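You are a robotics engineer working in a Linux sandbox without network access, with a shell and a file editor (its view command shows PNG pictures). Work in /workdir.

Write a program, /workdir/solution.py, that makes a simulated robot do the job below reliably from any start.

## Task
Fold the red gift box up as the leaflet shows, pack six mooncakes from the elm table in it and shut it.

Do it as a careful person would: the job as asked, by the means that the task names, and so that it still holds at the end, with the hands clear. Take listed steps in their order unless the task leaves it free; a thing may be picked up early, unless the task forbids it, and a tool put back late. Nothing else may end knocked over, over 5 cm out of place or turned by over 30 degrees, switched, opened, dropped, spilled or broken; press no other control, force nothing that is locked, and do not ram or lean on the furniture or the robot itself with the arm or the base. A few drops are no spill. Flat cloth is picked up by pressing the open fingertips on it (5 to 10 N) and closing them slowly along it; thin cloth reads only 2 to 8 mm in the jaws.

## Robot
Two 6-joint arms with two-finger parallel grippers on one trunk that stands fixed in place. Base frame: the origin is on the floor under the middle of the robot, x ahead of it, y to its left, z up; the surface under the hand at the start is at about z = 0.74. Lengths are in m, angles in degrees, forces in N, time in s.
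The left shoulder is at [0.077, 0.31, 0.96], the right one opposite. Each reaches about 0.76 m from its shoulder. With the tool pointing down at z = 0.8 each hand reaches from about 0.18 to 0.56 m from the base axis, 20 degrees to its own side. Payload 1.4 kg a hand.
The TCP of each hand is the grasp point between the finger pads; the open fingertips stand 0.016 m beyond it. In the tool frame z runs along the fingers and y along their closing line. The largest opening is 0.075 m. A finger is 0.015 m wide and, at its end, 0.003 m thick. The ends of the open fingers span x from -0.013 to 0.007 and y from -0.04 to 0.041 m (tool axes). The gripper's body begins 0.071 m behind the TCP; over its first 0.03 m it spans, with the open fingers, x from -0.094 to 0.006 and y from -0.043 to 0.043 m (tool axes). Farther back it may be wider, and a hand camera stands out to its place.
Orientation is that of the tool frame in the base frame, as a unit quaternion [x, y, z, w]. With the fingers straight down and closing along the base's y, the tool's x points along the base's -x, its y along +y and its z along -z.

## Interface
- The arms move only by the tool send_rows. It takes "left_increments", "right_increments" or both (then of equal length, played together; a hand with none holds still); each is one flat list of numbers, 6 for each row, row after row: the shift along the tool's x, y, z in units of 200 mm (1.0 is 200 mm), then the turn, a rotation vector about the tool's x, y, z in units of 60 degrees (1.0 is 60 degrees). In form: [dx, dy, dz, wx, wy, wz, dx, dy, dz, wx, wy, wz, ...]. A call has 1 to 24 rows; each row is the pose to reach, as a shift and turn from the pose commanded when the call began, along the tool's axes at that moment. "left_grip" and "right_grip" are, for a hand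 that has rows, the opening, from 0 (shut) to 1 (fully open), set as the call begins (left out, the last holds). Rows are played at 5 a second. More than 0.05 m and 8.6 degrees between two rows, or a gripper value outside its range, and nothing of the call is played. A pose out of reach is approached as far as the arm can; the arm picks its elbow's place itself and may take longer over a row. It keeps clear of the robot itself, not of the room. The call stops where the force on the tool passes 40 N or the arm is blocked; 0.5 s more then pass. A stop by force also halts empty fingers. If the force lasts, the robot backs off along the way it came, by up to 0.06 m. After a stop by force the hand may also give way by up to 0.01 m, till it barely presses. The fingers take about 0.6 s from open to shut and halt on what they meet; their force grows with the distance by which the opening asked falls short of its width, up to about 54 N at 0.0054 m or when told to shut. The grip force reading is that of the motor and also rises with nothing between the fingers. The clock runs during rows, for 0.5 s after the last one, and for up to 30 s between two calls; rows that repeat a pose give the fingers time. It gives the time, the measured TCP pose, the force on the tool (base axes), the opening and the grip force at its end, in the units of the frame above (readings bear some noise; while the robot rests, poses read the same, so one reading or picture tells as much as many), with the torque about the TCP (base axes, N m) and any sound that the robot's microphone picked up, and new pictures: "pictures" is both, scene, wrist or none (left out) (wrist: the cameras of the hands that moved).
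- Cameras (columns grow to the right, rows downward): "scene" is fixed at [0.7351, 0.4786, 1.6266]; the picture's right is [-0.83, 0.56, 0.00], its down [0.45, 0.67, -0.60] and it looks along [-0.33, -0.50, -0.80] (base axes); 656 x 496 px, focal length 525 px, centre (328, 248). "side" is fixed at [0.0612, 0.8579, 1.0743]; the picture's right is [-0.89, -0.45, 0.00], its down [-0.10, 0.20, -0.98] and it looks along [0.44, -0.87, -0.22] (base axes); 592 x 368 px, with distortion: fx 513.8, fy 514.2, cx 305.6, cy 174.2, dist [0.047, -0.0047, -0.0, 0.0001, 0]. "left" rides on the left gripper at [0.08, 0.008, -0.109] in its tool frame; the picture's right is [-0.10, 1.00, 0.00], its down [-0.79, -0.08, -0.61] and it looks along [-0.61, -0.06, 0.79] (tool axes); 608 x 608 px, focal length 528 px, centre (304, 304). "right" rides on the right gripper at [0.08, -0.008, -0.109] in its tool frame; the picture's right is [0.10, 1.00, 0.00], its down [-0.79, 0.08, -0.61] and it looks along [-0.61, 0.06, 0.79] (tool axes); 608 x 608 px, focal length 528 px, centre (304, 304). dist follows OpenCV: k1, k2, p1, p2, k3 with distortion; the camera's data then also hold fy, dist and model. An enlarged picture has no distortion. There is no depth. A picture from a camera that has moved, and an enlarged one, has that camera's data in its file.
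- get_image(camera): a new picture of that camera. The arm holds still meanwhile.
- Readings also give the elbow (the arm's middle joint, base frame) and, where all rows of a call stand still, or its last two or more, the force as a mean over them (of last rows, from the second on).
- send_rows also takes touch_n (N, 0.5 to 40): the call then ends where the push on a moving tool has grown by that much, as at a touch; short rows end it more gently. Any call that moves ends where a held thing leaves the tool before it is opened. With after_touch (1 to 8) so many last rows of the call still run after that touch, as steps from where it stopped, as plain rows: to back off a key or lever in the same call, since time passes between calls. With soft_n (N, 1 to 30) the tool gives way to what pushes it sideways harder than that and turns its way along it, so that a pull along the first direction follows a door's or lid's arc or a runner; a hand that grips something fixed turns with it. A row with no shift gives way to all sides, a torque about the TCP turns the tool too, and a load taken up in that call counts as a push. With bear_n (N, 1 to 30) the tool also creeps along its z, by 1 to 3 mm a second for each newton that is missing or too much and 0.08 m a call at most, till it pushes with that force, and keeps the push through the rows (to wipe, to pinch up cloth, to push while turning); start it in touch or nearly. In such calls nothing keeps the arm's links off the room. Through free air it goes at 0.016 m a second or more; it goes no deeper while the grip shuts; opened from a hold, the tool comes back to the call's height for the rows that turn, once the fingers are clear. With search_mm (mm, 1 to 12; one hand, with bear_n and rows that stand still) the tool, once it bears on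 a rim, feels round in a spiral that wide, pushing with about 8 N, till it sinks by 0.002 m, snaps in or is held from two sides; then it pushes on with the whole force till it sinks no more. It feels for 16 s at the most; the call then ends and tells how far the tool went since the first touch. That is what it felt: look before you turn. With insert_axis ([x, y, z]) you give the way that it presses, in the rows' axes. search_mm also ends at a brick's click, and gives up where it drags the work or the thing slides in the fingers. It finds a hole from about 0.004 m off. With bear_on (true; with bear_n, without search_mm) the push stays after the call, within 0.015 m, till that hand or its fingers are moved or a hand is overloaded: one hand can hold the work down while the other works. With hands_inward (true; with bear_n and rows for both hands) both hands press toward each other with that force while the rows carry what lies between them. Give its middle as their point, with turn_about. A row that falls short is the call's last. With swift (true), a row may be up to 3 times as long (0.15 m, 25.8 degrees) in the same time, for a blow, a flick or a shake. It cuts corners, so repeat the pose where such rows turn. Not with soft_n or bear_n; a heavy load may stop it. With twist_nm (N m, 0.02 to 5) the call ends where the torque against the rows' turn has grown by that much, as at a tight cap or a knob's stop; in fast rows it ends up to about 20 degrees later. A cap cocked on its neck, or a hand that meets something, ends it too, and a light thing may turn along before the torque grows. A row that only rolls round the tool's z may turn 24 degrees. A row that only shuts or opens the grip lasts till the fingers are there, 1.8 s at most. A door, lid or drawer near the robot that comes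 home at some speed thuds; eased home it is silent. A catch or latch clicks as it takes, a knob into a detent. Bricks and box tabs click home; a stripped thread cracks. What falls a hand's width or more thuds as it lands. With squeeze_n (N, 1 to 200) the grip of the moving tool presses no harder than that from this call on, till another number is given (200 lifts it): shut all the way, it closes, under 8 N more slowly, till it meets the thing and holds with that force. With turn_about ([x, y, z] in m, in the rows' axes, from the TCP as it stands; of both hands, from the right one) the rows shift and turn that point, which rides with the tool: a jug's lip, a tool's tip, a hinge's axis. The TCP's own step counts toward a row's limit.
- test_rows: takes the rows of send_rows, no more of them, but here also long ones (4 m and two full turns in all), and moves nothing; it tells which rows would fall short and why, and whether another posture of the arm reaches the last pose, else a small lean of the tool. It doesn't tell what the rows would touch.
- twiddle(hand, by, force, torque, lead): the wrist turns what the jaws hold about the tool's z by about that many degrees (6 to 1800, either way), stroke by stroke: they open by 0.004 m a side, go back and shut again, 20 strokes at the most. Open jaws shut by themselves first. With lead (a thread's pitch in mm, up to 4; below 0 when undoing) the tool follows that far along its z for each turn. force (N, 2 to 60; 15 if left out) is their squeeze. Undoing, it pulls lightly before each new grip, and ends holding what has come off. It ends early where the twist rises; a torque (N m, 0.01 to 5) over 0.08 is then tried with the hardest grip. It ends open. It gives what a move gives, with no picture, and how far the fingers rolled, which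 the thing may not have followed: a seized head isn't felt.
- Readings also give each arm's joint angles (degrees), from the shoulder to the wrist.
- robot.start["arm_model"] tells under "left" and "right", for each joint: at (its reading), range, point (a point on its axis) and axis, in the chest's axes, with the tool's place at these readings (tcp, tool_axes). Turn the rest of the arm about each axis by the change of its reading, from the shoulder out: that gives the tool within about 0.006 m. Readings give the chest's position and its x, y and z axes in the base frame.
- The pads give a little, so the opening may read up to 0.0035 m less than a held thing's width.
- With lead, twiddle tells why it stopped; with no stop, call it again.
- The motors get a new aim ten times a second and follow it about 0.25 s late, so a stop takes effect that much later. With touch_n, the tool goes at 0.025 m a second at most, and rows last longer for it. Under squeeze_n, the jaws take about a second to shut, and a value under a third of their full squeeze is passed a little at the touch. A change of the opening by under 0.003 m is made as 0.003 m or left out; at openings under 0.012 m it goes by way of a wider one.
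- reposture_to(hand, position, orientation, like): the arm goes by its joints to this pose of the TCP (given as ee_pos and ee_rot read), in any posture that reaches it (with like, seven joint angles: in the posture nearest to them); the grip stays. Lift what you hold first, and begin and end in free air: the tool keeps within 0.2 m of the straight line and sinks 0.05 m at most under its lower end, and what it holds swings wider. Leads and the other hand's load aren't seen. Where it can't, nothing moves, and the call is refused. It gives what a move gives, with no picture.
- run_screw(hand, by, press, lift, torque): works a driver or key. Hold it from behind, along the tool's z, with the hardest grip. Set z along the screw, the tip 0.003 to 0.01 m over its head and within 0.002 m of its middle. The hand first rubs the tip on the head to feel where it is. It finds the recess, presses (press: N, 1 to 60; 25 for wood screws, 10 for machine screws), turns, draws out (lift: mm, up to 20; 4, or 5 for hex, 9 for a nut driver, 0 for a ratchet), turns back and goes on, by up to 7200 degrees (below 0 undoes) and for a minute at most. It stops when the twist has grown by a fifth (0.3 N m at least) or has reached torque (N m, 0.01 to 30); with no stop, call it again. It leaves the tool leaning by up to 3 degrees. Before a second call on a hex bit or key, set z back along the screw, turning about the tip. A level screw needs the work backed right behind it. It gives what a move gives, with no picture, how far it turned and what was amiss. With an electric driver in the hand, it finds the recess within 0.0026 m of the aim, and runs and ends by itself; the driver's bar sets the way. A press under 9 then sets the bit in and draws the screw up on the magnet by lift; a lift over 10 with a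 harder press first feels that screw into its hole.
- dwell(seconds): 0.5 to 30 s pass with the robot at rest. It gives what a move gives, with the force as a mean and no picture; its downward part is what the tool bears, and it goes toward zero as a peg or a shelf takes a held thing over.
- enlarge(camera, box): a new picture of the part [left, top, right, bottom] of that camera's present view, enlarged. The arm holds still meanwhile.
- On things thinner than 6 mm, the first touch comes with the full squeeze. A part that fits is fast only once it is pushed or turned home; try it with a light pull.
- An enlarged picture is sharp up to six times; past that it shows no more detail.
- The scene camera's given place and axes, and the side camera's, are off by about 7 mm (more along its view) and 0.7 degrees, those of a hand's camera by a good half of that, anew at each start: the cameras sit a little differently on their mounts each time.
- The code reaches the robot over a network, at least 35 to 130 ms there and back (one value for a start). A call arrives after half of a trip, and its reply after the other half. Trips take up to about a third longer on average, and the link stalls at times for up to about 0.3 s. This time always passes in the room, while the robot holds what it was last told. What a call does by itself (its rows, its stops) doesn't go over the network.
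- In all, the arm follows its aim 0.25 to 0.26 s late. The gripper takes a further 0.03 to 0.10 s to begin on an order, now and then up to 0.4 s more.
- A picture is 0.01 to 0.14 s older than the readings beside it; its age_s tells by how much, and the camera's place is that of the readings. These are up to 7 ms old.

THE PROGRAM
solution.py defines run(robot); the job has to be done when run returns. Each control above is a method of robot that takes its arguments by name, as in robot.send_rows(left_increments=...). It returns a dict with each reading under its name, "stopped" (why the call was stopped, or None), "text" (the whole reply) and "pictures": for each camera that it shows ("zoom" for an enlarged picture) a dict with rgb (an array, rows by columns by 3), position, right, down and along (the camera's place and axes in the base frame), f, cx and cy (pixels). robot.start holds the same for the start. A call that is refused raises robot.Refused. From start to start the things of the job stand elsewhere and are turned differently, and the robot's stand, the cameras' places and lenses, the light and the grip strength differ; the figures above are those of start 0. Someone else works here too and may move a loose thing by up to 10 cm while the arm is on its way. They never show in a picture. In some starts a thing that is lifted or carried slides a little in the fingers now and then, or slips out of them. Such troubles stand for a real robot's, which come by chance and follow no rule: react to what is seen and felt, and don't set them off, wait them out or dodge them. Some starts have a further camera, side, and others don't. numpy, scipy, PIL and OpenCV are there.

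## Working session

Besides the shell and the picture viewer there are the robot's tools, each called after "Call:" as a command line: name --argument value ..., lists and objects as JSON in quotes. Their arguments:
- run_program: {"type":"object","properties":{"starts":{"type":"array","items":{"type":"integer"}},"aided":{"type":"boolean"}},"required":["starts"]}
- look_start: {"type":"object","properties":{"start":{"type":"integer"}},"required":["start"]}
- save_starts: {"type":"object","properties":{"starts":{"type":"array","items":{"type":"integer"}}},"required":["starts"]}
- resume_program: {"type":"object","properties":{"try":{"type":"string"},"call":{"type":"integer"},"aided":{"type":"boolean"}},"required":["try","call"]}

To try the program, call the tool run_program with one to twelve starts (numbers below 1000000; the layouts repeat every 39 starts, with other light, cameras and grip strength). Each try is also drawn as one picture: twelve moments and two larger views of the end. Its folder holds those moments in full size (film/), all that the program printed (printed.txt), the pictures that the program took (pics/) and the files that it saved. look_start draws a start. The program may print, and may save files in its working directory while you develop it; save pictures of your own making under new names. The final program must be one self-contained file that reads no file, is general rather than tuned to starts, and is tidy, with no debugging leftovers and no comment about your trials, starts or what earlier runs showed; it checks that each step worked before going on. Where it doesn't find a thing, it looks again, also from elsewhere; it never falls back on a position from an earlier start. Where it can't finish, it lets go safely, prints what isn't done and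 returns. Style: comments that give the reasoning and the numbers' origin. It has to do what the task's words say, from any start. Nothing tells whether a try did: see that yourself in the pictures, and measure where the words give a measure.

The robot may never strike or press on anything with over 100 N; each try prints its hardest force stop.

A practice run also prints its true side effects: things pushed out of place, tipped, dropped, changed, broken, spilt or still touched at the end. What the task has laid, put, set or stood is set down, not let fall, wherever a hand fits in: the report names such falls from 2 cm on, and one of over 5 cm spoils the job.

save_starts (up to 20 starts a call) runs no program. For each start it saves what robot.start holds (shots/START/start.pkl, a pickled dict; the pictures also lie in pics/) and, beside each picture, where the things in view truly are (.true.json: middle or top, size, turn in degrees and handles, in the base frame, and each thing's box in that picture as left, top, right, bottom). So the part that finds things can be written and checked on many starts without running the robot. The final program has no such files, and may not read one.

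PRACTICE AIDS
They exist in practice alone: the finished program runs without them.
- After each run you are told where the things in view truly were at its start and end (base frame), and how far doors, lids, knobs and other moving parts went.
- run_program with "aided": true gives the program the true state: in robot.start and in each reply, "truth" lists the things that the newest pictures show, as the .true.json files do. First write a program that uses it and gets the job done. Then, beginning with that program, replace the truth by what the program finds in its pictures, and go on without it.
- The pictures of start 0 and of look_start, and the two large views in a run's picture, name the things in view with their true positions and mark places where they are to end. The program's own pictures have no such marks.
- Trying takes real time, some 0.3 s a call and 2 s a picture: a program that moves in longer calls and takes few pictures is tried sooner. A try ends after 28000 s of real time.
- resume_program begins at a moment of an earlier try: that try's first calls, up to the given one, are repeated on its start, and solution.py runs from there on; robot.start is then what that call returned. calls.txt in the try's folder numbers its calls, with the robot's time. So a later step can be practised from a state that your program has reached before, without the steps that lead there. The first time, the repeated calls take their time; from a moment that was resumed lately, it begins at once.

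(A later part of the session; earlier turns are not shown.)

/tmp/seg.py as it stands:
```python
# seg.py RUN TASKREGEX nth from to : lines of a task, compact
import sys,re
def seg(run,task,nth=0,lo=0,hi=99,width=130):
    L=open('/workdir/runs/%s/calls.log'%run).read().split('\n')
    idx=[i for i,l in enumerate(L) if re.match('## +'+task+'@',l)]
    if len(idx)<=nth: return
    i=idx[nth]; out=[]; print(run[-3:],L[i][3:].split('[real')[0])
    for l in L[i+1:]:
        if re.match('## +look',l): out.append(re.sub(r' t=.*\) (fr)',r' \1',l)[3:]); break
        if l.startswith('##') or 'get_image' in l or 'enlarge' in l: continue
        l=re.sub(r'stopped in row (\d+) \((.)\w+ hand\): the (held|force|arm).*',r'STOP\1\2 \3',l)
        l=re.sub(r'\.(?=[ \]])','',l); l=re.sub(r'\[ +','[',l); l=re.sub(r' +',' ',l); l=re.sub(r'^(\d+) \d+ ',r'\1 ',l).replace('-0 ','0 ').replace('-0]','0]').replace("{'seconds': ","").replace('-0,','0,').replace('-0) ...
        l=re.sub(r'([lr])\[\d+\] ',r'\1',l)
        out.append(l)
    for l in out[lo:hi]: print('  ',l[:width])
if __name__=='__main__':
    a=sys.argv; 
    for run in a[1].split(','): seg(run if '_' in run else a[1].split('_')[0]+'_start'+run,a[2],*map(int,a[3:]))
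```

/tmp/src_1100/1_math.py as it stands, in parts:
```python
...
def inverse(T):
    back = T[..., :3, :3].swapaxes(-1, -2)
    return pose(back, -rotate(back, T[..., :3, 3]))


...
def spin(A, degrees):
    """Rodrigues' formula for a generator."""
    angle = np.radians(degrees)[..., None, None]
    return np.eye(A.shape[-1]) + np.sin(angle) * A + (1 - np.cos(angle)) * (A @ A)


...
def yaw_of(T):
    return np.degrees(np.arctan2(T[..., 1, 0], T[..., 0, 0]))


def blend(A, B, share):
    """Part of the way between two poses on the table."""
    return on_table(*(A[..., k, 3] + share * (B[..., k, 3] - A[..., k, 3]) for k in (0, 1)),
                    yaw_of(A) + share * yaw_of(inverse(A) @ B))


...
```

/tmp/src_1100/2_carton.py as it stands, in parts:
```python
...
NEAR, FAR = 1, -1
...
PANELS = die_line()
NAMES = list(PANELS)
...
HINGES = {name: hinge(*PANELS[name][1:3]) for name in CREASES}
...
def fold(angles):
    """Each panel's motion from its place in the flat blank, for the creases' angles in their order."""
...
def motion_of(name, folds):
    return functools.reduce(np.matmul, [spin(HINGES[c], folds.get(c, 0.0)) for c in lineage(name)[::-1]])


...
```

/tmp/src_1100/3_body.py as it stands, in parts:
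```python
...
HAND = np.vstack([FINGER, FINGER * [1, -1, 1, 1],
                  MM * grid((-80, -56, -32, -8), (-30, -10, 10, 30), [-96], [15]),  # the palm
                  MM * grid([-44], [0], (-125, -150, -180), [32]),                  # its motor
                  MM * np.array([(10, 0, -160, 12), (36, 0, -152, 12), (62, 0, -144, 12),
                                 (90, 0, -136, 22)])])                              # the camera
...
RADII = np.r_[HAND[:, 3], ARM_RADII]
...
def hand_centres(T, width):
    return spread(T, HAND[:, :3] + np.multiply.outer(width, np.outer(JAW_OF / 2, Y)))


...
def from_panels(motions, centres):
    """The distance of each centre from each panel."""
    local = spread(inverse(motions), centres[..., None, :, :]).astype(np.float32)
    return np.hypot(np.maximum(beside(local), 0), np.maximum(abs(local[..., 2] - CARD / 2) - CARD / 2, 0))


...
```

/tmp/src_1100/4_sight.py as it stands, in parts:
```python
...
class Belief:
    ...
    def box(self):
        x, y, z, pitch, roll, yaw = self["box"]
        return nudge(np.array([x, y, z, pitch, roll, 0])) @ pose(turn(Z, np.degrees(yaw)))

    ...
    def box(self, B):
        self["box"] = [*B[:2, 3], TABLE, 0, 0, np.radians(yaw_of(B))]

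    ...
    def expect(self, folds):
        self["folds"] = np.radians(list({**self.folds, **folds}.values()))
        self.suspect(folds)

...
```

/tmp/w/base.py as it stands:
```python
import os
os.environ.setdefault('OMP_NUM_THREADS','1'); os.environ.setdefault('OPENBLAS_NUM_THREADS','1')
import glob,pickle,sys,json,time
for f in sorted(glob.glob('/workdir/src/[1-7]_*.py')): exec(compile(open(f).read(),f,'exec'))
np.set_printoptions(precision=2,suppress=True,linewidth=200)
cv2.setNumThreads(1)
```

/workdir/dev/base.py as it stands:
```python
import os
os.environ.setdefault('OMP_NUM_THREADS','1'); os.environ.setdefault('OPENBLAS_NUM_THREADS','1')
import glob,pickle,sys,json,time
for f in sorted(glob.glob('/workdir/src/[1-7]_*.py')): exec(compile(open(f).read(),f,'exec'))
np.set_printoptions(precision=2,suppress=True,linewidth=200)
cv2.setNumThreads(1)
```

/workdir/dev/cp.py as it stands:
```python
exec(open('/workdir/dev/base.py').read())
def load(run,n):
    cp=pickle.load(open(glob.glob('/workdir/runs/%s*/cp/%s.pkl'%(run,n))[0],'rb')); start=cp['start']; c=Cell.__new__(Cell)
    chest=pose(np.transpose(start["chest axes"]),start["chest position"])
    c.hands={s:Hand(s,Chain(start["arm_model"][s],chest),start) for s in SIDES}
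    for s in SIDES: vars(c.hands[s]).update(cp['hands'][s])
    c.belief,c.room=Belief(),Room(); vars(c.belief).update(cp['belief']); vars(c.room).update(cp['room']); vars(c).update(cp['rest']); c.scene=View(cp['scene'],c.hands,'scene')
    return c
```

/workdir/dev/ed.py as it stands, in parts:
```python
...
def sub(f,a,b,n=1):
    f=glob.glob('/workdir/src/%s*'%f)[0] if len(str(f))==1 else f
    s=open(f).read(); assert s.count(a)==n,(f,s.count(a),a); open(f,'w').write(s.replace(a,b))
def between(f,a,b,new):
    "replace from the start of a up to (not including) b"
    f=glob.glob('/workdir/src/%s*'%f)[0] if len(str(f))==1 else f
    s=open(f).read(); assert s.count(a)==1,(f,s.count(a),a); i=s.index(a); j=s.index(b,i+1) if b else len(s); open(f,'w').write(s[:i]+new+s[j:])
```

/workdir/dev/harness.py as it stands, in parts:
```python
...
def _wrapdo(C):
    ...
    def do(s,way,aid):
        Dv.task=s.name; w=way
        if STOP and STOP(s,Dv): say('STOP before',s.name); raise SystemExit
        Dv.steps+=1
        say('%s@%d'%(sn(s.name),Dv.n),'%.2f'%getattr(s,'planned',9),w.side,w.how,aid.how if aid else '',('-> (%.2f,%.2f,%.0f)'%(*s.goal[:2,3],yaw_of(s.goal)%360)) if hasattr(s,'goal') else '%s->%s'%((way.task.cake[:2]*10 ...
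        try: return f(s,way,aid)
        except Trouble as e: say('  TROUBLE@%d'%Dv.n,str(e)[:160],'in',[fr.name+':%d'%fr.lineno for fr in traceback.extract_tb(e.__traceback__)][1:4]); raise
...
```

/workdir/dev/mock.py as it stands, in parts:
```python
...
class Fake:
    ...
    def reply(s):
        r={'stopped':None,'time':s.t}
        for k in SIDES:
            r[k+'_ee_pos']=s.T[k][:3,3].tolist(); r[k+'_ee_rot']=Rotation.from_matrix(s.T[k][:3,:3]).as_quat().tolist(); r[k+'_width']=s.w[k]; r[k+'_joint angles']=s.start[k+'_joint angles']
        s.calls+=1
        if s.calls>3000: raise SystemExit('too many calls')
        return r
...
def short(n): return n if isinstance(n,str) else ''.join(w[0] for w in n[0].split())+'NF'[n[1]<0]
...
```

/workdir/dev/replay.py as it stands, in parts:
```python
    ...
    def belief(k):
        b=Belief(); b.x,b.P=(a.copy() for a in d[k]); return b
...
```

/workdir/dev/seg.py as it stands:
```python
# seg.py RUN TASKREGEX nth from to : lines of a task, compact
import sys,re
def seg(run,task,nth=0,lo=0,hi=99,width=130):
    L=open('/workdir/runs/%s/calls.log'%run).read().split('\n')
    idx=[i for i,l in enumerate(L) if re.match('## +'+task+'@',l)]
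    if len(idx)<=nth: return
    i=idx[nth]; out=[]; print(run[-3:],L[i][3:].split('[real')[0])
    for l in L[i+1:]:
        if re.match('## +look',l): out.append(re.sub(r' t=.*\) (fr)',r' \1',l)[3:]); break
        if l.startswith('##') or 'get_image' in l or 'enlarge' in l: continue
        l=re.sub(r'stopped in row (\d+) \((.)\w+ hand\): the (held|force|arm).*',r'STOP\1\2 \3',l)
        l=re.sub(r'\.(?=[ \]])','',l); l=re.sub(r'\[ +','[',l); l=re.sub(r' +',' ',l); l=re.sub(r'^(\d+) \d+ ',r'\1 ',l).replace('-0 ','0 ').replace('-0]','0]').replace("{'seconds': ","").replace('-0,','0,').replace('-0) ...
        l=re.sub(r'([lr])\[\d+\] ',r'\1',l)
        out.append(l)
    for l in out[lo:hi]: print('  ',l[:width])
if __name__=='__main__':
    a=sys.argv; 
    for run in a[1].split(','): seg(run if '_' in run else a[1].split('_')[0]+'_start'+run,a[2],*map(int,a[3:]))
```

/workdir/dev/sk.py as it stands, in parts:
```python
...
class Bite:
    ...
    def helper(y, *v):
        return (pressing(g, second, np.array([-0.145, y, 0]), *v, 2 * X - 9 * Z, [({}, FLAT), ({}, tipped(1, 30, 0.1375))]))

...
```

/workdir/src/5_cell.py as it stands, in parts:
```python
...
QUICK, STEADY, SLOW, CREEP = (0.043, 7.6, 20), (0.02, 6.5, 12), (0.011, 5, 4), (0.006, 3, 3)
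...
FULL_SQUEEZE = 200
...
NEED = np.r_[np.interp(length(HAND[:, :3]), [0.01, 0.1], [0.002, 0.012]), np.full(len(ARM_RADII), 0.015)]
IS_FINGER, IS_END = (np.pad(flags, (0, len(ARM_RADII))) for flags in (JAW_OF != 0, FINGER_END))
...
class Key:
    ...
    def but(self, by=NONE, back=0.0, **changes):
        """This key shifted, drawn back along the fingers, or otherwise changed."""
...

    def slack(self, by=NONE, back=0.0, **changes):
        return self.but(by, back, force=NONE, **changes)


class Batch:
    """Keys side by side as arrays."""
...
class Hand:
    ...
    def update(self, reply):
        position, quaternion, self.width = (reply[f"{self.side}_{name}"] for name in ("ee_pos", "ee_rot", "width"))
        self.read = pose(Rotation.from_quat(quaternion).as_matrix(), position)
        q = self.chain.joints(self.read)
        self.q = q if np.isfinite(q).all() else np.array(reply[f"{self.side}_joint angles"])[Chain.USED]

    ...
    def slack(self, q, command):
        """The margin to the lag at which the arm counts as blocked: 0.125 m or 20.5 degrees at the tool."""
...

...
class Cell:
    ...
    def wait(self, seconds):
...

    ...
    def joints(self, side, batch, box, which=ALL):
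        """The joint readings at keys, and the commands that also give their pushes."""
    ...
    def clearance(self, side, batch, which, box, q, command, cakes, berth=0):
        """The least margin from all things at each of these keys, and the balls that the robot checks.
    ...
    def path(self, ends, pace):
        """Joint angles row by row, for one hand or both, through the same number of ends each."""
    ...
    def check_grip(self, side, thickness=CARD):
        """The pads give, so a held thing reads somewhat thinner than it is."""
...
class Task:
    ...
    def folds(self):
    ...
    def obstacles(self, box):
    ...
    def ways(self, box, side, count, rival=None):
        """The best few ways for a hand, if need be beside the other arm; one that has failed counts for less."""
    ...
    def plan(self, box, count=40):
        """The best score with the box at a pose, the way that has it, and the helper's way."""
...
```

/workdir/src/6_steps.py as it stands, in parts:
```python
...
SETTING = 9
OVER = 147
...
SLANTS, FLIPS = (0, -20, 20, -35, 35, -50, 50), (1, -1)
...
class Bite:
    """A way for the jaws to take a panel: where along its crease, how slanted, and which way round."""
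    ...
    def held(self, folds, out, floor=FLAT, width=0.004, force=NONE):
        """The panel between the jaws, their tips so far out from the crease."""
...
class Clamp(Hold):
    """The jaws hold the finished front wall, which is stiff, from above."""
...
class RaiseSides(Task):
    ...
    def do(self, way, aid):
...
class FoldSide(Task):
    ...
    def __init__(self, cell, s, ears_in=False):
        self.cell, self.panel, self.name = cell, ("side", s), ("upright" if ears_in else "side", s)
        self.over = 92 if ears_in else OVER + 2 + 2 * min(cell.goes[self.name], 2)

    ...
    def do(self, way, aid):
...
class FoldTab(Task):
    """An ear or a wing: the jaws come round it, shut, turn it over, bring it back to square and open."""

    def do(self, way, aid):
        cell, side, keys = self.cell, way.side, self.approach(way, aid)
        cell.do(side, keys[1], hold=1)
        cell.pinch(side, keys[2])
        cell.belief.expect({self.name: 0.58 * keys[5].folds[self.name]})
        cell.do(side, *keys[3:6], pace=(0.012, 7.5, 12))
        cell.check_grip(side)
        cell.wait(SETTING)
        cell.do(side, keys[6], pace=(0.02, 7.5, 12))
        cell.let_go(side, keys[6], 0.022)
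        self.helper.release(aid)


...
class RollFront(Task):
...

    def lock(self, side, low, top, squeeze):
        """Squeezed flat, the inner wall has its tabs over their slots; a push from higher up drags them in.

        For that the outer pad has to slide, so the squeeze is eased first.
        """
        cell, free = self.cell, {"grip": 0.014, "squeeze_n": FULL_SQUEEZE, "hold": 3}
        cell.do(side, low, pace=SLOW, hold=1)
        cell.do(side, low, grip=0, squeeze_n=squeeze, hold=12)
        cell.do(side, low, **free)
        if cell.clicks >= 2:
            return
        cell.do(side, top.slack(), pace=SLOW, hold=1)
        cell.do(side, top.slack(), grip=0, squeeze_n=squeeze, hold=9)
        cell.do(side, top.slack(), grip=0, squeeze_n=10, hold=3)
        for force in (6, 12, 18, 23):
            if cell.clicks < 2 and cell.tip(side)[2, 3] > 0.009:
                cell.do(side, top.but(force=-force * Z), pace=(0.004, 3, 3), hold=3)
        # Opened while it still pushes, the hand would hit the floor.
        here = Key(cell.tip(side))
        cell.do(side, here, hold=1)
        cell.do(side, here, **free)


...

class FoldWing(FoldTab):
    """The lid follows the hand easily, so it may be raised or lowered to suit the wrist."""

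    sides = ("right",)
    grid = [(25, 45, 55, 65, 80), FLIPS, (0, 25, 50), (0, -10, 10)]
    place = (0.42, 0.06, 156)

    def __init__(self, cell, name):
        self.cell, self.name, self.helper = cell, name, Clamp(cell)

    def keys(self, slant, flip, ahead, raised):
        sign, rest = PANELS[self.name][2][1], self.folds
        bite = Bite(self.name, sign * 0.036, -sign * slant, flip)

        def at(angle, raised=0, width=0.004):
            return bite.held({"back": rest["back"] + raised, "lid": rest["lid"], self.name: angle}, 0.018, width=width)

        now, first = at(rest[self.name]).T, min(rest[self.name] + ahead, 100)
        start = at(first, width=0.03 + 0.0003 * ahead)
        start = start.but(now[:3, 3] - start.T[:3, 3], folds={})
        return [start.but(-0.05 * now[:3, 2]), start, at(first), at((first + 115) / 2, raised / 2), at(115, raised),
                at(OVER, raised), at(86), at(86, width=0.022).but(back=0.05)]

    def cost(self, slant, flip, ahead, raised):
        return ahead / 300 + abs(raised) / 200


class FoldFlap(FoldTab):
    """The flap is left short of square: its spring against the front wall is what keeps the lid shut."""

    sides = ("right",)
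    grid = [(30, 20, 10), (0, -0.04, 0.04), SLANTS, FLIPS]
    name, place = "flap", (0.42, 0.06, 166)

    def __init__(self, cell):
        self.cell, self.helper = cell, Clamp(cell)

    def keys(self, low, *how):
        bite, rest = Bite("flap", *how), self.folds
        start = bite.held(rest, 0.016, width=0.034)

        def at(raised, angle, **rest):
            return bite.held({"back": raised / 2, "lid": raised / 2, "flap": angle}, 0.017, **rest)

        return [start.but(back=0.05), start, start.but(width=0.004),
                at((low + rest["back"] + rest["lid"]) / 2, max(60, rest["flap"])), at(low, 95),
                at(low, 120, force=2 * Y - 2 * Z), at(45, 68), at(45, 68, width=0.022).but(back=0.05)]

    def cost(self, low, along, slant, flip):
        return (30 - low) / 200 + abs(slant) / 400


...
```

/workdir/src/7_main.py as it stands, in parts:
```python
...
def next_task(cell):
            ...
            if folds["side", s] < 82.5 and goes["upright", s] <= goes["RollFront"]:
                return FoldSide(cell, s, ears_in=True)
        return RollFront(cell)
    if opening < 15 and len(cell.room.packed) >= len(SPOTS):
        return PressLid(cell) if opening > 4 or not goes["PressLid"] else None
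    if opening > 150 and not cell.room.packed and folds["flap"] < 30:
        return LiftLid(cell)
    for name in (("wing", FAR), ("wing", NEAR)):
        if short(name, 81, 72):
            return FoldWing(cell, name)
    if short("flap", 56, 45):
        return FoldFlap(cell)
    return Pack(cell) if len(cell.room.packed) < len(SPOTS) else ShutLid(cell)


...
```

```bash
cd /workdir; cp -r src /tmp/src_1210
python3 - <<'E'
import sys; sys.path.insert(0,'/workdir/dev')
from ed import *
sub(5,'''        position, quaternion, self.width = (reply[f"{self.side}_{name}"] for name in ("ee_pos", "ee_rot", "width"))
''','''        position, quaternion, self.width, self.squeeze = (
            reply[f"{self.side}_{name}"] for name in ("ee_pos", "ee_rot", "width", "grasp_force"))
''')
between(6,'''    def lock(self, side, low, top, squeeze):''','''        for force in (6, 12, 18, 23):''','''    def lock(self, side, low, top, squeeze):
        """Squeezed flat, the inner wall has its tabs over their slots; a push from higher up drags them in.

        For that the outer pad has to slide, so this second squeeze is light. On a stiff wall the jaws
        may overshoot the force that is asked; then they take hold anew.
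        """
        cell, free = self.cell, {"grip": 0.014, "squeeze_n": FULL_SQUEEZE, "hold": 3}
        cell.do(side, low, pace=SLOW, hold=1)
        cell.do(side, low, grip=0, squeeze_n=squeeze, hold=12)
        for here, light in ((low, 7), (top.slack(), 5), (top.slack(), 3)):
            cell.do(side, here, **free)
            if cell.clicks >= 2:
                return
            cell.do(side, top.slack(), pace=SLOW, hold=1)
            cell.do(side, top.slack(), grip=0, squeeze_n=light, hold=9)
            if cell.hands[side].squeeze < 16:
                break
''')
sub(6,'''OVER + 2 + 2 * min(cell.goes[self.name], 2)''','OVER + 2')
between(6,'''class FoldWing(FoldTab):''','''class FoldFlap(FoldTab):''','''class FoldWing(FoldTab):
    """A wing has to stand quite square, or its edge lands on top of the side as the lid comes down.

    The lid follows the hand easily, so it may be raised or lowered to suit the wrist.
    """

    sides = ("right",)
    grid = [(OVER + 6, OVER), (25, 45, 55, 65, 80), FLIPS, (0, 25, 50), (0, -10, 10)]
    place = (0.42, 0.06, 156)

    def __init__(self, cell, name):
        self.cell, self.name, self.helper = cell, name, Clamp(cell)

    def keys(self, over, slant, flip, ahead, raised):
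        sign, rest = PANELS[self.name][2][1], self.folds
        bite = Bite(self.name, sign * 0.036, -sign * slant, flip)

        def at(angle, raised=0, width=0.004):
            return bite.held({"back": rest["back"] + raised, "lid": rest["lid"], self.name: angle}, 0.018, width=width)

        now, first = at(rest[self.name]).T, min(rest[self.name] + ahead, 100)
        start = at(first, width=0.03 + 0.0003 * ahead)
        start = start.but(now[:3, 3] - start.T[:3, 3], folds={})
        return [start.but(-0.05 * now[:3, 2]), start, at(first), at((first + 115) / 2, raised / 2), at(115, raised),
                at(over, raised), at(92), at(92, width=0.022).but(back=0.05)]

    def cost(self, over, slant, flip, ahead, raised):
        return 0.3 * (over == OVER) + ahead / 300 + abs(raised) / 200


''')
E
cat dev/ed.py; sed -n '/def lock/,/class LiftLid/p' src/6_steps.py; sed -n '/^class FoldWing/,+3p;/^class FoldFlap/,+2p' src/6_steps.py; grep -h "^w[NF]@" runs/103_*/out.txt | cut -c1-70
```

```text
import glob
def sub(f,a,b,n=1):
    f=glob.glob('/workdir/src/%s*'%f)[0] if len(str(f))==1 else f
    s=open(f).read(); assert s.count(a)==n,(f,s.count(a),a); open(f,'w').write(s.replace(a,b))
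def between(f,a,b,new):
    "replace from the start of a up to (not including) b"
    f=glob.glob('/workdir/src/%s*'%f)[0] if len(str(f))==1 else f
    s=open(f).read(); assert s.count(a)==1,(f,s.count(a),a); i=s.index(a); j=s.index(b,i+1) if b else len(s); open(f,'w').write(s[:i]+new+s[j:])
    def lock(self, side, low, top, squeeze):
        """Squeezed flat, the inner wall has its tabs over their slots; a push from higher up drags them in.

        For that the outer pad has to slide, so this second squeeze is light. On a stiff wall the jaws
        may overshoot the force that is asked; then they take hold anew.
        """
        cell, free = self.cell, {"grip": 0.014, "squeeze_n": FULL_SQUEEZE, "hold": 3}
        cell.do(side, low, pace=SLOW, hold=1)
        cell.do(side, low, grip=0, squeeze_n=squeeze, hold=12)
        for here, light in ((low, 7), (top.slack(), 5), (top.slack(), 3)):
            cell.do(side, here, **free)
            if cell.clicks >= 2:
                return
            cell.do(side, top.slack(), pace=SLOW, hold=1)
            cell.do(side, top.slack(), grip=0, squeeze_n=light, hold=9)
            if cell.hands[side].squeeze < 16:
                break
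        for force in (6, 12, 18, 23):
            if cell.clicks < 2 and cell.tip(side)[2, 3] > 0.009:
                cell.do(side, top.but(force=-force * Z), pace=(0.004, 3, 3), hold=3)
        # Opened while it still pushes, the hand would hit the floor.
        here = Key(cell.tip(side))
        cell.do(side, here, hold=1)
        cell.do(side, here, **free)


class LiftLid(Task):
class FoldWing(FoldTab):
    """A wing has to stand quite square, or its edge lands on top of the side as the lid comes down.

    The lid follows the hand easily, so it may be raised or lowered to suit the wrist.
class FoldFlap(FoldTab):
    """The flap is left short of square: its spring against the front wall is what keeps the lid shut."""

wF@290 0.57 right (45, 1, 0, 0) (0, -1, 0)  [real 871 cpu 29]
wN@322 0.39 right (45, -1, 50, 0) (0, -1, 0)  [real 974 cpu 36]
wF@312 0.74 right (45, 1, 0, 0) (0, -1, 0)  [real 952 cpu 35]
wN@341 0.40 right (45, -1, 50, 0) (0, -1, 0)  [real 1046 cpu 41]
wF@394 0.45 right (65, 1, 0, 0) (0, -1, 0)  [real 1187 cpu 42]
wN@429 0.51 right (45, -1, 50, 0) (20, -1, 0)  [real 1293 cpu 48]
wF@289 0.63 right (45, 1, 0, 0) (0, -1, 0)  [real 877 cpu 32]
wN@318 0.48 right (45, -1, 50, 0) (0, -1, 0)  [real 968 cpu 36]
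wF@295 0.69 right (65, 1, 0, 0) (0, -1, 0)  [real 871 cpu 34]
wN@324 0.80 right (45, -1, 50, -10) (0, -1, 0)  [real 963 cpu 37]
wF@327 0.38 right (65, 1, 0, 0) (0, -1, 0)  [real 1016 cpu 35]
wN@356 0.43 right (45, -1, 50, 0) (0, -1, 0)  [real 1112 cpu 41]
wF@379 0.57 right (65, 1, 0, 0) (20, -1, 0)  [real 1189 cpu 41]
wN@408 0.74 right (45, -1, 50, 0) (20, -1, 0)  [real 1286 cpu 44]
wF@329 0.43 right (65, 1, 0, 0) (0, -1, 0)  [real 972 cpu 39]
wN@361 0.30 right (45, -1, 50, 0) (0, -1, 0)  [real 1080 cpu 50]
wF@461 0.55 right (45, 1, 0, 0) (0, -1, 0)  [real 1399 cpu 38]
wN@490 0.40 right (45, -1, 50, 0) (0, -1, 0)  [real 1493 cpu 43]
wF@326 0.42 right (65, 1, 0, 0) (0, -1, 0)  [real 945 cpu 31]
wN@355 0.68 right (45, -1, 50, 0) (0, -1, 0)  [real 1043 cpu 37]
```

```bash
cd /workdir; cat dev/cp.py; cat > /tmp/m3.py <<'E'
exec(open('/workdir/dev/cp.py').read())
import re,glob,time
for run in sorted(glob.glob('/workdir/runs/103_*')):
    out=open(run+'/out.txt').read()
    for tag,s in (('wF',FAR),('wN',NEAR)):
        n=int(re.search('^'+tag+r'@(\d+)',out,re.M)[1]); c=load(run.split('/')[-1],n); c.tried.clear(); o=[]
        for over in (147,150,153):
            t=FoldWing(c,('wing',s)); t.grid=[(over,)]+t.grid[1:]; t.cost=lambda over,slant,flip,ahead,raised: ahead/300+abs(raised)/200
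            sc,w,a=t.plan(c.belief.box)
            hows,batch,index,fit,costs,bulk=t.drafts; k=hows.index(w.how); q,cmd=c.joints('right',batch,c.belief.box,index[k]); h=c.hands['right']
            sp=np.minimum(q-h.chain.range[:,0],h.chain.range[:,1]-q); m=(sp-[3,3,12,3,8,3])/[12,12,25,12,12,12]; i,j=np.unravel_index(m.argmin(),m.shape)
            cl=c.clearance('right',batch,index[k],c.belief.box,q,cmd,t.obstacles(c.belief.box))[0]
            o.append('%.2f %s w%.2f J%d@%d %.2f cl@%d %.2f'%(sc,str(w.how[1:]).replace(' ',''),w.score,j+1,i,m.min(),cl.argmin(),cl.min()))
        print(run[-3:],tag,'(%.2f,%.2f,%.0f)'%(*c.belief.box[:2,3],yaw_of(c.belief.box)%360),' | '.join(o))
E
python3 /tmp/m3.py
```

```text
exec(open('/workdir/dev/base.py').read())
def load(run,n):
    cp=pickle.load(open(glob.glob('/workdir/runs/%s*/cp/%s.pkl'%(run,n))[0],'rb')); start=cp['start']; c=Cell.__new__(Cell)
    chest=pose(np.transpose(start["chest axes"]),start["chest position"])
    c.hands={s:Hand(s,Chain(start["arm_model"][s],chest),start) for s in SIDES}
    for s in SIDES: vars(c.hands[s]).update(cp['hands'][s])
    c.belief,c.room=Belief(),Room(); vars(c.belief).update(cp['belief']); vars(c.room).update(cp['room']); vars(c).update(cp['rest']); c.scene=View(cp['scene'],c.hands,'scene')
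    return c
117 wF (0.39,0.06,140) 0.57 (45,1,0,0) w0.57 J4@0 0.87 cl@5 0.56 | 0.15 (45,1,0,0) w0.15 J4@0 0.87 cl@5 0.15 | -0.22 (65,1,0,0) w-0.22 J3@5 0.75 cl@5 -0.21Traceback (most recent call last):
  File "/tmp/m3.py", line 6, in <module>
    n=int(re.search('^'+tag+r'@(\d+)',out,re.M)[1]); c=load(run.split('/')[-1],n); c.tried.clear(); o=[]
                                                       ~~~~^^^^^^^^^^^^^^^^^^^^^^
  File "<string>", line 3, in load
IndexError: list index out of range
```

```bash
cd /workdir; cat src/3_body.py | sed -n 1,62p; cat > /tmp/m4.py <<'E'
exec(open('/workdir/dev/cp.py').read())
c=load('103_start117',290)
for s,how in ((FAR,(45,1,0,0)),(FAR,(65,1,0,0)),(NEAR,(45,-1,50,0)),(FAR,(80,1,0,0))):
  for over in (147,153):
    t=FoldWing(c,('wing',s)); b=Batch(t.keys(over,*how)[5:6],c.belief.folds); cen=hand_centres(b.T,b.width)
    g=from_panels(fold(b.angles),cen)[0]; n=len(HAND); touch=b.touch[0][:,None]
    raw=g-RADII[:n]; gg=g.copy(); gg[touch&IS_FINGER[:n]|IS_END[:n]]=1; m=(gg-RADII[:n])/NEED[:n]
    p,k=np.unravel_index(m.argmin(),m.shape); li=NAMES.index('lid')
    fin=np.flatnonzero(IS_FINGER[:n]); kk=fin[raw[li,fin].argmin()]
    print(s,how,over,NAMES[p],(HAND[k]*1000).round(),'gap %.1f'%(raw[p,k]*1000),'finger-lid',(HAND[kk]*1000).round(),'%.1f'%(raw[li,kk]*1000))
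E
python3 /tmp/m4.py
```

```text
# ------------------------------------------------------------------------------------------------
# The robot's shape as balls (x, y, z, radius), for choosing poses that touch nothing and for
# masking the arms in pictures. The sizes are the task's, filled in from pictures of the gripper.

TIP = shift(16 * MM * Z)                          # the fingertips' middle in the tool frame
JAWS = 75 * MM
STIFFNESS = np.array([80, 80, 80, 10, 10, 10.0])  # N m per radian that a joint lags its command


def finger_balls():
    """One finger in the tip frame, its inner face at y = 0: a wedge that widens away from the camera."""
    balls = []
    for back in (2, 7, 13, 20, 28, 37, 47, 58, 70):
        radius = np.interp(back, [0, 26, 70], [1.5, 3.8, 11])
        heel = np.interp(back, [0, 46, 61, 70], [-6, -40, -55, -88]) + radius
        count = 2 + int((6 - radius - heel) / (radius + 5))
        balls += [(x, radius, -back, radius) for x in np.linspace(6 - radius, heel, count)]
    return np.array(balls) * MM


FINGER = finger_balls()
HAND = np.vstack([FINGER, FINGER * [1, -1, 1, 1],
                  MM * grid((-80, -56, -32, -8), (-30, -10, 10, 30), [-96], [15]),  # the palm
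                  MM * grid([-44], [0], (-125, -150, -180), [32]),                  # its motor
                  MM * np.array([(10, 0, -160, 12), (36, 0, -152, 12), (62, 0, -144, 12),
                                 (90, 0, -136, 22)])])                              # the camera
JAW_OF = np.repeat([1, -1, 0], [len(FINGER), len(FINGER), len(HAND) - 2 * len(FINGER)])
FINGER_END = (JAW_OF != 0) & (HAND[:, 2] > -22 * MM)
ARM_RADII = np.array([0.032] * 3 + [0.04] * 9)
# Enough of a hand's and an arm's balls for a first choice among many poses.
COARSE = np.r_[0, 12, 20, 26, 31, 35, 36, 48, 56, 62, 67, 71, 72, 75, 84, 87:len(HAND) + len(ARM_RADII)]
BULK = np.array([0, 36, 72, 75, 84, 87, 90, 94])  # fewer still: fingertips, palm, motor and camera
RADII = np.r_[HAND[:, 3], ARM_RADII]
# The robot's own check, which halts arms that near each other, takes them for stouter than they are:
# the fingers' roots, the wrist, and the forearm toward the elbow.
GIRTH = RADII.copy()
GIRTH[:len(HAND) - 7] += 0.009 * (HAND[:-7, 2] < -0.05)
GIRTH[len(HAND) + np.r_[-5, 2:9]] = 0.06, 0.06, 0.065, 0.045, 0.055, 0.075, 0.09, 0.09


def hand_centres(T, width):
    return spread(T, HAND[:, :3] + np.multiply.outer(width, np.outer(JAW_OF / 2, Y)))


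def body_centres(chain, q, width):
    """The hand, the wrist's motor, the forearm and the upper arm."""
    T, p, a = chain.forward(q)
    p, a, wrist = np.moveaxis(p, -2, 0), a[..., 4, :], apply(T, chain.wrist_in_tool)
    arm = ([wrist + 0.035 * a, wrist + 0.068 * a, (wrist + 0.05 * a + p[3]) / 2]
           + [p[3] + (p[2] - p[3]) * u for u in (0, 0.2, 0.4, 0.6, 0.8, 1)]
           + [p[2] + (p[1] - p[2]) * u for u in (0.25, 0.5, 0.75)])
    return np.concatenate([hand_centres(T @ TIP, width), np.stack(arm, -2)], -2)


def between(a, b):
    """The gap between two arms, each given by the centres of its balls in any number of poses."""
    a, b = (centres[..., COARSE, :].reshape(-1, 3) for centres in (a, b))
    return (cdist(a, b) - np.resize(GIRTH[COARSE], len(a))[:, None] - np.resize(GIRTH[COARSE], len(b))).min()


-1 (45, 1, 0, 0) 147 flap [ -8.  30. -96.  15.] gap 6.7 finger-lid [ 4.  2. -2.  2.] 2.8
-1 (45, 1, 0, 0) 153 flap [ -8.  30. -96.  15.] gap -3.1 finger-lid [ 4.  2. -2.  2.] 1.1
-1 (65, 1, 0, 0) 147 flap [ -8.  30. -96.  15.] gap 4.7 finger-lid [ 4.  2. -2.  2.] 2.0
-1 (65, 1, 0, 0) 153 flap [ -5.  11. -70.  11.] gap -1.8 finger-lid [ 4.  2. -2.  2.] 0.5
1 (45, -1, 50, 0) 147 flap [ -8. -30. -96.  15.] gap 6.7 finger-lid [ 4. -2. -2.  2.] 2.8
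1 (45, -1, 50, 0) 153 flap [ -8. -30. -96.  15.] gap -3.1 finger-lid [ 4. -2. -2.  2.] 1.1
-1 (80, 1, 0, 0) 147 flap [ -5.  11. -70.  11.] gap -5.3 finger-lid [  0.   6. -37.   6.] 0.8
-1 (80, 1, 0, 0) 153 flap [ -3.   9. -58.   9.] gap -7.4 finger-lid [  2.   4. -28.   4.] -1.4
```

```bash
cd /workdir; python3 - <<'E'
import sys; sys.path.insert(0,'/workdir/dev')
from ed import *
sub(6,'''    """An ear or a wing: the jaws come round it, shut, turn it over, bring it back to square and open."""

''','''    """An ear or a wing: the jaws come round it, shut, turn it over, bring it back to square and open."""

    last_turn, setting = 1, SETTING

''')
sub(6,'''        cell.do(side, *keys[3:6], pace=(0.012, 7.5, 12))
        cell.check_grip(side)
        cell.wait(SETTING)
''','''        cell.do(side, *keys[3:5], keys[5].but(T=blend(keys[4].T, keys[5].T, self.last_turn)), pace=(0.012, 7.5, 12))
        cell.check_grip(side)
        cell.wait(self.setting)
''')
sub(6,'''    The lid follows the hand easily, so it may be raised or lowered to suit the wrist.
    """

    sides = ("right",)
    grid = [(OVER + 6, OVER), (25, 45, 55, 65, 80), FLIPS, (0, 25, 50), (0, -10, 10)]
    place = (0.42, 0.06, 156)
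''','''    So the last turn goes on by the 4 degrees that the wrist lags, and it is held for longer. The lid
    follows the hand easily, so it may be raised or lowered to suit the wrist.
    """

    sides = ("right",)
    grid = [(25, 35, 45, 55, 65, 80), FLIPS, (0, 25, 50), (0, -10, 10)]
    place, last_turn, setting = (0.42, 0.06, 156), 1.125, 2 * SETTING
''')
sub(6,'def keys(self, over, slant, flip, ahead, raised):','def keys(self, slant, flip, ahead, raised):')
sub(6,'at(over, raised), at(92)','at(OVER, raised), at(92)')
sub(6,'''    def cost(self, over, slant, flip, ahead, raised):
        return 0.3 * (over == OVER) + ahead / 300''','''    def cost(self, slant, flip, ahead, raised):
        return ahead / 300''')
E
sed -n '/^def blend/,+8p' src/1_math.py; cat > /tmp/m5.py <<'E'
exec(open('/workdir/dev/cp.py').read())
import re
for n in sorted(int(f.split('/')[-1][:-4]) for f in glob.glob('/workdir/runs/103_start117/cp/*')): print(n,end=' ')
print(); print(open('/workdir/runs/103_start117/out.txt').read().split('ShutLid',1)[1][:1500])
c=load('103_start117',441)
for s in (FAR,NEAR):
    t=FoldWing(c,('wing',s)); print(t.plan(c.belief.box)[0], [(round(w.score,2),w.how) for w in t.ways(c.belief.box,'right',40)[:2]], [(round(w.score,2),w.how) for w in t.helper.ways(c.belief.box,'left',40)[:2]])
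E
python3 /tmp/m5.py
```

```text
def blend(A, B, share):
    """Part of the way between two poses on the table."""
    return on_table(*(A[..., k, 3] + share * (B[..., k, 3] - A[..., k, 3]) for k in (0, 1)),
                    yaw_of(A) + share * yaw_of(inverse(A) @ B))


def heading(azimuth, tilt=90):
    """A direction by its azimuth and its tilt from straight down."""
    a, t = np.radians([azimuth, tilt])
20 47 60 71 89 105 122 138 155 166 197 208 245 256 279 290 308 319 340 358 372 385 399 413 427 441 476 487 490 516 542 566 597 623 627 631 634 637 640 
@441 0.38 left (35, -1) (55, 0, 1)  [real 1328 cpu 68]
   call 460 stopped in row 4 (left hand): the held thing left the tool; the commanded pose is now the measured one  
   call 464 stopped in row 4 (left hand): the held thing left the tool; the commanded pose is now the measured one  
   call 471 stopped in row 7 (left hand): the held thing left the tool; the commanded pose is now the measured one  
  look@476 t=956 v3 2.5s B(0.401,0.117,176) fr89 ri84 in95 ba65 li41 fl72 sN89 sF88 feN90 feF90 beN87 beF87 wN85 wF79 | err(3,4,-0.5) li-6  cakes 0+6
Carry@476 0.60 left ('front', 0.04, 35, -1)  -> (0.39,0.09,156) [real 1483 cpu 75]
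  look@487 t=976 v3 0.4s B(0.390,0.093,157) fr89 ri84 in95 ba65 li41 fl72 sN89 sF89 feN90 feF90 beN87 beF87 wN85 wF79 | err(2,4,-0.2) in+4 STALE? ba=52 VISION FAIL cakes 0+6
  look@490 t=976 v3 0.4s B(0.390,0.093,157) fr89 ri84 in95 ba65 li41 fl72 sN89 sF89 feN90 feF90 beN87 beF87 wN85 wF79 | err(2,4,-0.2) in+4 STALE? ba=52 VISION FAIL cakes 0+6
ShutLid@490 0.57 left (35, -1) (55, 20, 1)  [real 1512 cpu 77]
   call 499 stopped in row 4 (left hand): the held thing left the tool; the commanded pose is now the measured one  
  look@516 t=1033 v3 0.9s B(0.382,0.113,168) fr89 ri85 in94 ba48 li33 fl70 sN89 sF89 feN90 feF90 beN87 beF87 wN85 wF77 | err(2,4,-1.0) ri-5 in+5  cakes 0+6
ShutLid@516 0.36 left (35, -1) (55, 20, 1)  [real 1616 cpu 78]
   call 525 stopped in row 4 (left hand): the held thing left the tool; the commanded pose is now the measured one
-0.5218099575489759 [(np.float64(-0.52), (25, 1, 0, 0)), (np.float64(-0.57), (25, 1, 0, -10))] [(np.float64(1.03), (0, -1, 0)), (np.float64(0.98), (20, -1, 0))]
-0.5187097989022731 [(np.float64(-0.52), (25, -1, 0, 0)), (np.float64(-0.57), (25, -1, 0, 10))] [(np.float64(1.03), (0, -1, 0)), (np.float64(0.98), (20, -1, 0))]
```

```bash
cd /workdir; python3 - <<'E'
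import sys; sys.path.insert(0,'/workdir/dev')
from ed import *
sub(6,'    last_turn, setting = 1, SETTING\n','    lag, setting = 0, SETTING\n')
sub(6,'''        cell.belief.expect({self.name: 0.58 * keys[5].folds[self.name]})
        cell.do(side, *keys[3:5], keys[5].but(T=blend(keys[4].T, keys[5].T, self.last_turn)), pace=(0.012, 7.5, 12))
''','''        over = motion_of(self.name, keys[5].folds)
        farther = over @ spin(HINGES[self.name], self.lag) @ inverse(over)
        cell.belief.expect({self.name: 0.58 * (keys[5].folds[self.name] + self.lag)})
        cell.do(side, *keys[3:5], keys[5].but(T=farther @ keys[5].T), pace=(0.012, 7.5, 12))
''')
sub(6,'place, last_turn, setting = (0.42, 0.06, 156), 1.125, 2 * SETTING','place, lag, setting = (0.42, 0.06, 156), 4, 2 * SETTING')
sub(7,'''        if short(name, 81, 72):
''','''        # Once the flap is in, it bars the hand's way to the wings.
        if short(name, 84, 72) and folds["flap"] < 40:
''')
E
grep -n "grasp_force\|_width" dev/mock.py | head; sed -n '/^def motion_of/,+8p' src/2_carton.py; python3 - <<'E'
import re
s=open('/workdir/dev/mock.py').read()
print(len(s.split('\n')))
E
```

```text
14:            r[k+'_ee_pos']=s.T[k][:3,3].tolist(); r[k+'_ee_rot']=Rotation.from_matrix(s.T[k][:3,:3]).as_quat().tolist(); r[k+'_width']=s.w[k]; r[k+'_joint angles']=s.start[k+'_joint angles']
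def motion_of(name, folds):
    return functools.reduce(np.matmul, [spin(HINGES[c], folds.get(c, 0.0)) for c in lineage(name)[::-1]])


def on_panel(name, along, out, up=0.0):
    """A point of the flat blank by its place along a crease, out from it and over the card's middle."""
    _, point, axis, _ = PANELS[name]
    return point + along * axis + out * cross(Z, axis) + up * Z

100
```

```bash
cd /workdir; sed -i "14s/r\[k+'_width'\]=s.w\[k\];/r[k+'_width']=s.w[k]; r[k+'_grasp_force']=5.0;/" dev/mock.py; sed -n '/^c4@/,/^ShutLid/p' runs/103_start124/out.txt | cut -c1-250; python3 dev/seg.py 103_start124 c5 0 0 30 170; python3 dev/seg.py 103_start124 c6 0 0 30 170
```

```text
c4@439 1.01 right (18, 270) (18, 225) [ 447. -360.]->[423.  54.] [real 1330 cpu 68]
  look@453 t=887 v3 1.3s B(0.416,0.032,163) fr89 ri82 in97 ba11 li14 fl70 sN89 sF90 feN90 feF90 beN87 beF87 wN85 wF86 | err(8,2,0.5)   cakes 2+4
c5@453 0.76 right (18, 105) (18, 225) [ 460. -456.]->[351.  17.] [real 1365 cpu 72]
  TROUBLE@457 the right jaws don't hold what they should in ['do:2495', 'pinch:1240', 'check_grip:1245']
  look@463 t=913 v3 1.3s B(0.416,0.032,163) fr89 ri82 in97 ba11 li14 fl70 sN89 sF90 feN90 feF90 beN87 beF87 wN85 wF86 | err(8,1,0.5)   cakes 1+4
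c5@466 0.66 right (18, 210) (18, 210) [ 382. -485.]->[351.  17.] [real 1396 cpu 76]
   call 469 stopped in row 9 (right hand): the arm was blocked; the commanded pose is now the measured one  
  TROUBLE@469 stopped in row 9 (right hand): the arm was blocked; the commanded pose is now the measured one in ['do:2493', 'do:1232', 'both:1229']
  look@475 t=933 v3 1.3s B(0.417,0.032,163) fr89 ri82 in97 ba11 li14 fl70 sN89 sF90 feN90 feF90 beN87 beF87 wN85 wF86 | err(7,1,0.6)   cakes 2+4
c5@475 1.03 right (8, 165) (8, 210) [ 330. -440.]->[351.  17.] [real 1412 cpu 80]
  look@489 t=963 v3 1.3s B(0.416,0.032,163) fr89 ri82 in97 ba11 li14 fl70 sN89 sF90 feN90 feF90 beN87 beF87 wN85 wF86 | err(8,1,0.5)   cakes 1+5
c6@489 0.58 right (8, 195) (8, 210) [ 376. -495.]->[368.  71.] [real 1448 cpu 84]
   call 492 stopped in row 9 (right hand): the arm was blocked; the commanded pose is now the measured one  
  TROUBLE@492 stopped in row 9 (right hand): the arm was blocked; the commanded pose is now the measured one in ['do:2493', 'do:1232', 'both:1229']
  look@498 t=978 v3 1.1s B(0.416,0.032,163) fr89 ri82 in97 ba11 li14 fl70 sN89 sF90 feN90 feF90 beN87 beF87 wN85 wF86 | err(8,1,0.5)   cakes 1+5
c6@498 0.56 right (8, 210) (8, 225) [ 376. -496.]->[368.  71.] [real 1468 cpu 88]
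  look@512 t=1010 v3 1.2s B(0.416,0.032,163) fr89 ri82 in97 ba11 li14 fl70 sN89 sF90 feN90 feF90 beN87 beF87 wN85 wF86 | err(8,2,0.5)   cakes 0+6
ShutLid@512 0.43 left (35, -1) (55, 0, 1)  [real 1508 cpu 93]
124 c5@453 0.76 right (18, 105) (18, 225) [ 460. -456.]->[351.  17.] 
   454 r[-181 433 98] w68.0 F[0 0 1] B(-8,-2,-1) 
   456 r[-189 459 9] w68.0 F[0 0 1] B(-8,-2,-1) 
   457 r[-188 459 7] w0.0 F[0 0 0] B(-8,-2,-1) 
   458 r[-190 460 7] w23.9 F[1 1 0] B(-8,-2,-1) 
   459 r[-182 442 59] w23.9 F[-1 0 -1] B(-8,-2,-1) 
   460 r[63 315 240] w74.9 F[-1 1 0] B(-8,-2,-1) 
     look@463 fr89 ri82 in97 ba11 li14 fl70 sN89 sF90 feN90 feF90 beN87 beF87 wN85 wF86 | err(8,1,0.5)   cakes 1+4
124 c6@489 0.58 right (8, 195) (8, 210) [ 376. -495.]->[368.  71.] 
   490 r[-110 516 99] w68.0 F[1 -1 0] B(-8,-1,-1) 
   492 r[-143 517 36] w68.0 F[1 -1 -2] B(-8,-1,-1) STOP9r arm
   493 r[-143 517 35] w75.0 F[0 0 0] B(-8,-1,-1) 
   494 r[-128 518 91] w75.0 F[-3 0 -2] B(-8,-1,-1) 
   495 r[63 317 241] w75.0 F[0 1 1] B(-8,-1,-1) 
     look@498 fr89 ri82 in97 ba11 li14 fl70 sN89 sF90 feN90 feF90 beN87 beF87 wN85 wF86 | err(8,1,0.5)   cakes 1+5
```

```bash
cd /workdir; grep -h TROUBLE runs/10[03]_*/out.txt | sed 's/@[0-9]*//' | cut -c1-150 | sort | uniq -c | sort -rn; grep -B3 -A2 "jaws don't hold" runs/103_start64/out.txt | cut -c1-200 | tail -8
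```

```text
      5   TROUBLE the tabs haven't clicked in ['do:1966']
      3   TROUBLE the tabs haven't clicked in ['do:1975']
      3   TROUBLE the left jaws don't hold what they should in ['do:1779', 'take_edge:1625', 'pinch:1239']
      3   TROUBLE the box isn't where it was in ['do:1817', 'approach:1540', 'g:2716']
      2   TROUBLE the right jaws don't hold what they should in ['do:2495', 'pinch:1240', 'check_grip:1245']
      2   TROUBLE the left jaws don't hold what they should in ['do:2486', 'pinch:1239', 'check_grip:1244']
      2   TROUBLE stopped in row 9 (right hand): the arm was blocked; the commanded pose is now the measured one in ['do:2493', 'do:1232', 'both:1229']
      1   TROUBLE what was held has left the jaws in ['do:2488', 'do:1231', 'both:1228']
      1   TROUBLE the right jaws don't hold what they should in ['do:1823', 'take_side:1653', 'pinch:1240']
      1   TROUBLE the right jaws don't hold what they should in ['do:1818', 'take_side:1648', 'pinch:1239']
      1   TROUBLE the box isn't where it was in ['do:2181', 'g:2725', 'g:2709']
      1   TROUBLE stopped in row 2 (right hand): the force on the tool passed its limit at 40 N (the readings are from after the stop); the commanded pose is 
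      1   TROUBLE stopped in row 2 (left hand): the force on the tool passed its limit at 40 N (the readings are from after the stop); the commanded pose is n
      1   TROUBLE stopped in row 11 (left hand): the force on the tool passed its limit at 40 N (the readings are from after the stop); the commanded pose is 
      1   TROUBLE a cake isn't where it was in ['do:2490']
Carry@74 1.04 left (('side', 1), 0, 0, 1)  -> (0.39,0.00,164) [real 197 cpu 8]
--
c3@552 1.06 left (18, 270) (18, 195) [487. 308.]->[409.  27.] [real 1685 cpu 55]
  look@565 t=1048 v3 1.3s B(0.419,0.059,163) fr89 ri82 in97 ba12 li15 fl70 sN88 sF89 feN90 feF90 beN87 beF85 wN85 wF86 | err(15,7,-0.2)   cakes 3+3
c4@565 1.02 right (18, 210) (18, 225) [ 579. -232.]->[426.  81.] [real 1717 cpu 59]
  TROUBLE@569 the right jaws don't hold what they should in ['do:2495', 'pinch:1240', 'check_grip:1245']
  look@575 t=1069 v3 1.4s B(0.419,0.059,163) fr89 ri82 in97 ba12 li15 fl70 sN88 sF89 feN90 feF90 beN87 beF85 wN85 wF86 | err(15,8,-0.2)   cakes 3+3
c4@575 0.77 right (18, 165) (18, 225) [ 498. -341.]->[426.  81.] [real 1739 cpu 63]
```

```bash
cd /workdir; sed -n '/^class Room/,$p' src/4_sight.py; ls runs/103_start124/ runs/103_start124/film | head -40; grep -n "^49[0-3] " runs/103_start124/calls.txt | cut -c1-300
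```

```text
class Room:
    """The table's near edge, its right end (a wall stands there), the leaflet, and the cakes.

    Loose cakes are kept in the base frame and packed ones in the box frame, by the middles of their tops.
    """

    NARROWEST = -0.43  # the right arm's foot needs so much room, so the wall is no nearer

    def __init__(self):
        self.edge, self.end, self.leaflet = 0.15, self.NARROWEST, np.array([[1.0, 0, TABLE]])
        self.loose, self.packed, self.vacated = [], [], []

    def all_cakes(self, box):
        return np.reshape(self.loose + [apply(box, cake) for cake in self.packed], (-1, 3))

    @contextlib.contextmanager
    def without(self, cakes):
        """For planning what follows once some cakes have been taken away."""
        kept, self.loose = self.loose, [cake for cake in self.loose if all(length(cake - it) > 0.02 for it in cakes)]
        try:
            yield
        finally:
            self.loose = kept

    def margin(self, centres):
        """For each pose of an arm, its margin from the wall with its sill and from the leaflet."""
        centres, radii = centres[:, COARSE], RADII[COARSE]
        wall = centres[..., 1] - self.end - 0.015 * (centres[..., 2] > 0.95)
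        leaflet = cdist(centres.reshape(-1, 3), self.leaflet).min(1).reshape(wall.shape) - 0.005
        return (np.minimum(wall, leaflet) - radii).min(1) / 0.02

    def survey(self, belief, views):
        """Nothing makes a cell look like the table but the table, so one picture's word is enough."""
        seen = table = np.zeros(CELLS.shape[:2], bool)
        for view in views:
            free, warm, _ = from_above(belief, view, TABLE)
            seen, table = seen | free, table | (free & (warm > -0.25))
        (x, y), (box_x, box_y) = np.moveaxis(CELLS, -1, 0), belief.box[:2, 3]

        def border(values, where, start):
            """Coming from a start on the table, the last value at which the table shows."""
            lines = np.unique(values[where & (values <= start)])[::-2]
            shown = np.array([table[line].sum() > 0.5 * seen[line].sum() > 5
                              for line in (where & (values == value) for value in lines)])
            return lines[ndimage.binary_opening(shown, np.ones(6))].min(initial=start)

        self.edge = border(x, abs(y - box_y) < 0.25, box_x)
        self.end = min(border(y, abs(x - self.edge - 0.15) < 0.12, box_y), self.NARROWEST)
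        standing = disc_mean(seen & ~table & (x > self.edge + 0.25) & (y > self.end + 0.04), 14 * MM) > 0.9
        standing = disc_mean(standing, 12 * MM) > 0.001
        # The leaflet leans back from its foot, and rises by less than 1.5 in 1.
        depth = np.cumsum(standing, 0) * CELL
        face = np.dstack([CELLS, TABLE + 1.5 * depth])[::5, ::7][(standing & (depth < 0.13))[::5, ::7]]
        self.leaflet = face if len(face) else self.leaflet

    @property
    def missing(self):
        return len(self.loose) + len(self.packed) < len(SPOTS)

    def free_spots(self):
        return [spot for spot in SPOTS if all(length(spot - cake) > 0.02 for cake in self.packed)]

    def notice(self, belief, view):
        """Cakes in a picture replace those known near them, unless seen at a low angle.

        A known cake is gone where its place is in plain sight and bare. What seems to lie behind
        a panel is the print on it.
        """
        (found, bare), eye, box = find_cakes(belief, view), belief.camera(view)[0][:3, 3], belief.box

        def from_sight(cake):
            return from_panels(belief.motions(), cake + np.outer(np.arange(0, 0.25, 0.006), unit(eye - cake))).min()

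        def gone(cake):
            return bare[cell_of(cake)] and from_sight(cake) > 0.016

        def steep(cake):
            return unit(eye - cake)[2] > 0.55

        def fits(cake):
            if in_tray(apply(inverse(box), cake)):
                return steep(cake)
            return from_panels(belief.motions(), cake - np.outer([0, 0.012], Z)).min() > 0.7 * CAKE_RADIUS

        found = [cake for cake in found if cake[0] > self.edge + 0.015 and self.end < cake[1] < 0.42
                 and from_sight(cake) > 0.002 and fits(cake)]
        self.packed = [cake for cake in self.packed if not gone(apply(box, cake))]
        known, self.loose = [cake for cake in self.loose if not gone(cake)], []
        for cake in list(filter(steep, found)) + known + found:
            if length(self.all_cakes(box) - cake).min(initial=1) > 44 * MM:
                spots = [spot for spot in self.free_spots() if length(apply(box, spot) - cake) < 12 * MM]
                if spots and belief.locked:
                    self.packed += spots
                else:
                    self.loose.append(cake)
        if not self.free_spots():
            self.loose = []
runs/103_start124/:
calls.log
calls.txt
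cp
film
film.png
out.txt
pics
printed.txt
rec
solution.py

runs/103_start124/film:
00_0s.png
01_37s.png
02_75s.png
03_124s.png
04_186s.png
05_268s.png
06_382s.png
07_528s.png
08_719s.png
09_830s.png
10_970s.png
11_1090s.png
490:490 969.6 s send_rows
491:491 969.8 s get_image
492:492 972.5 s send_rows
493:493 973.8 s send_rows
```

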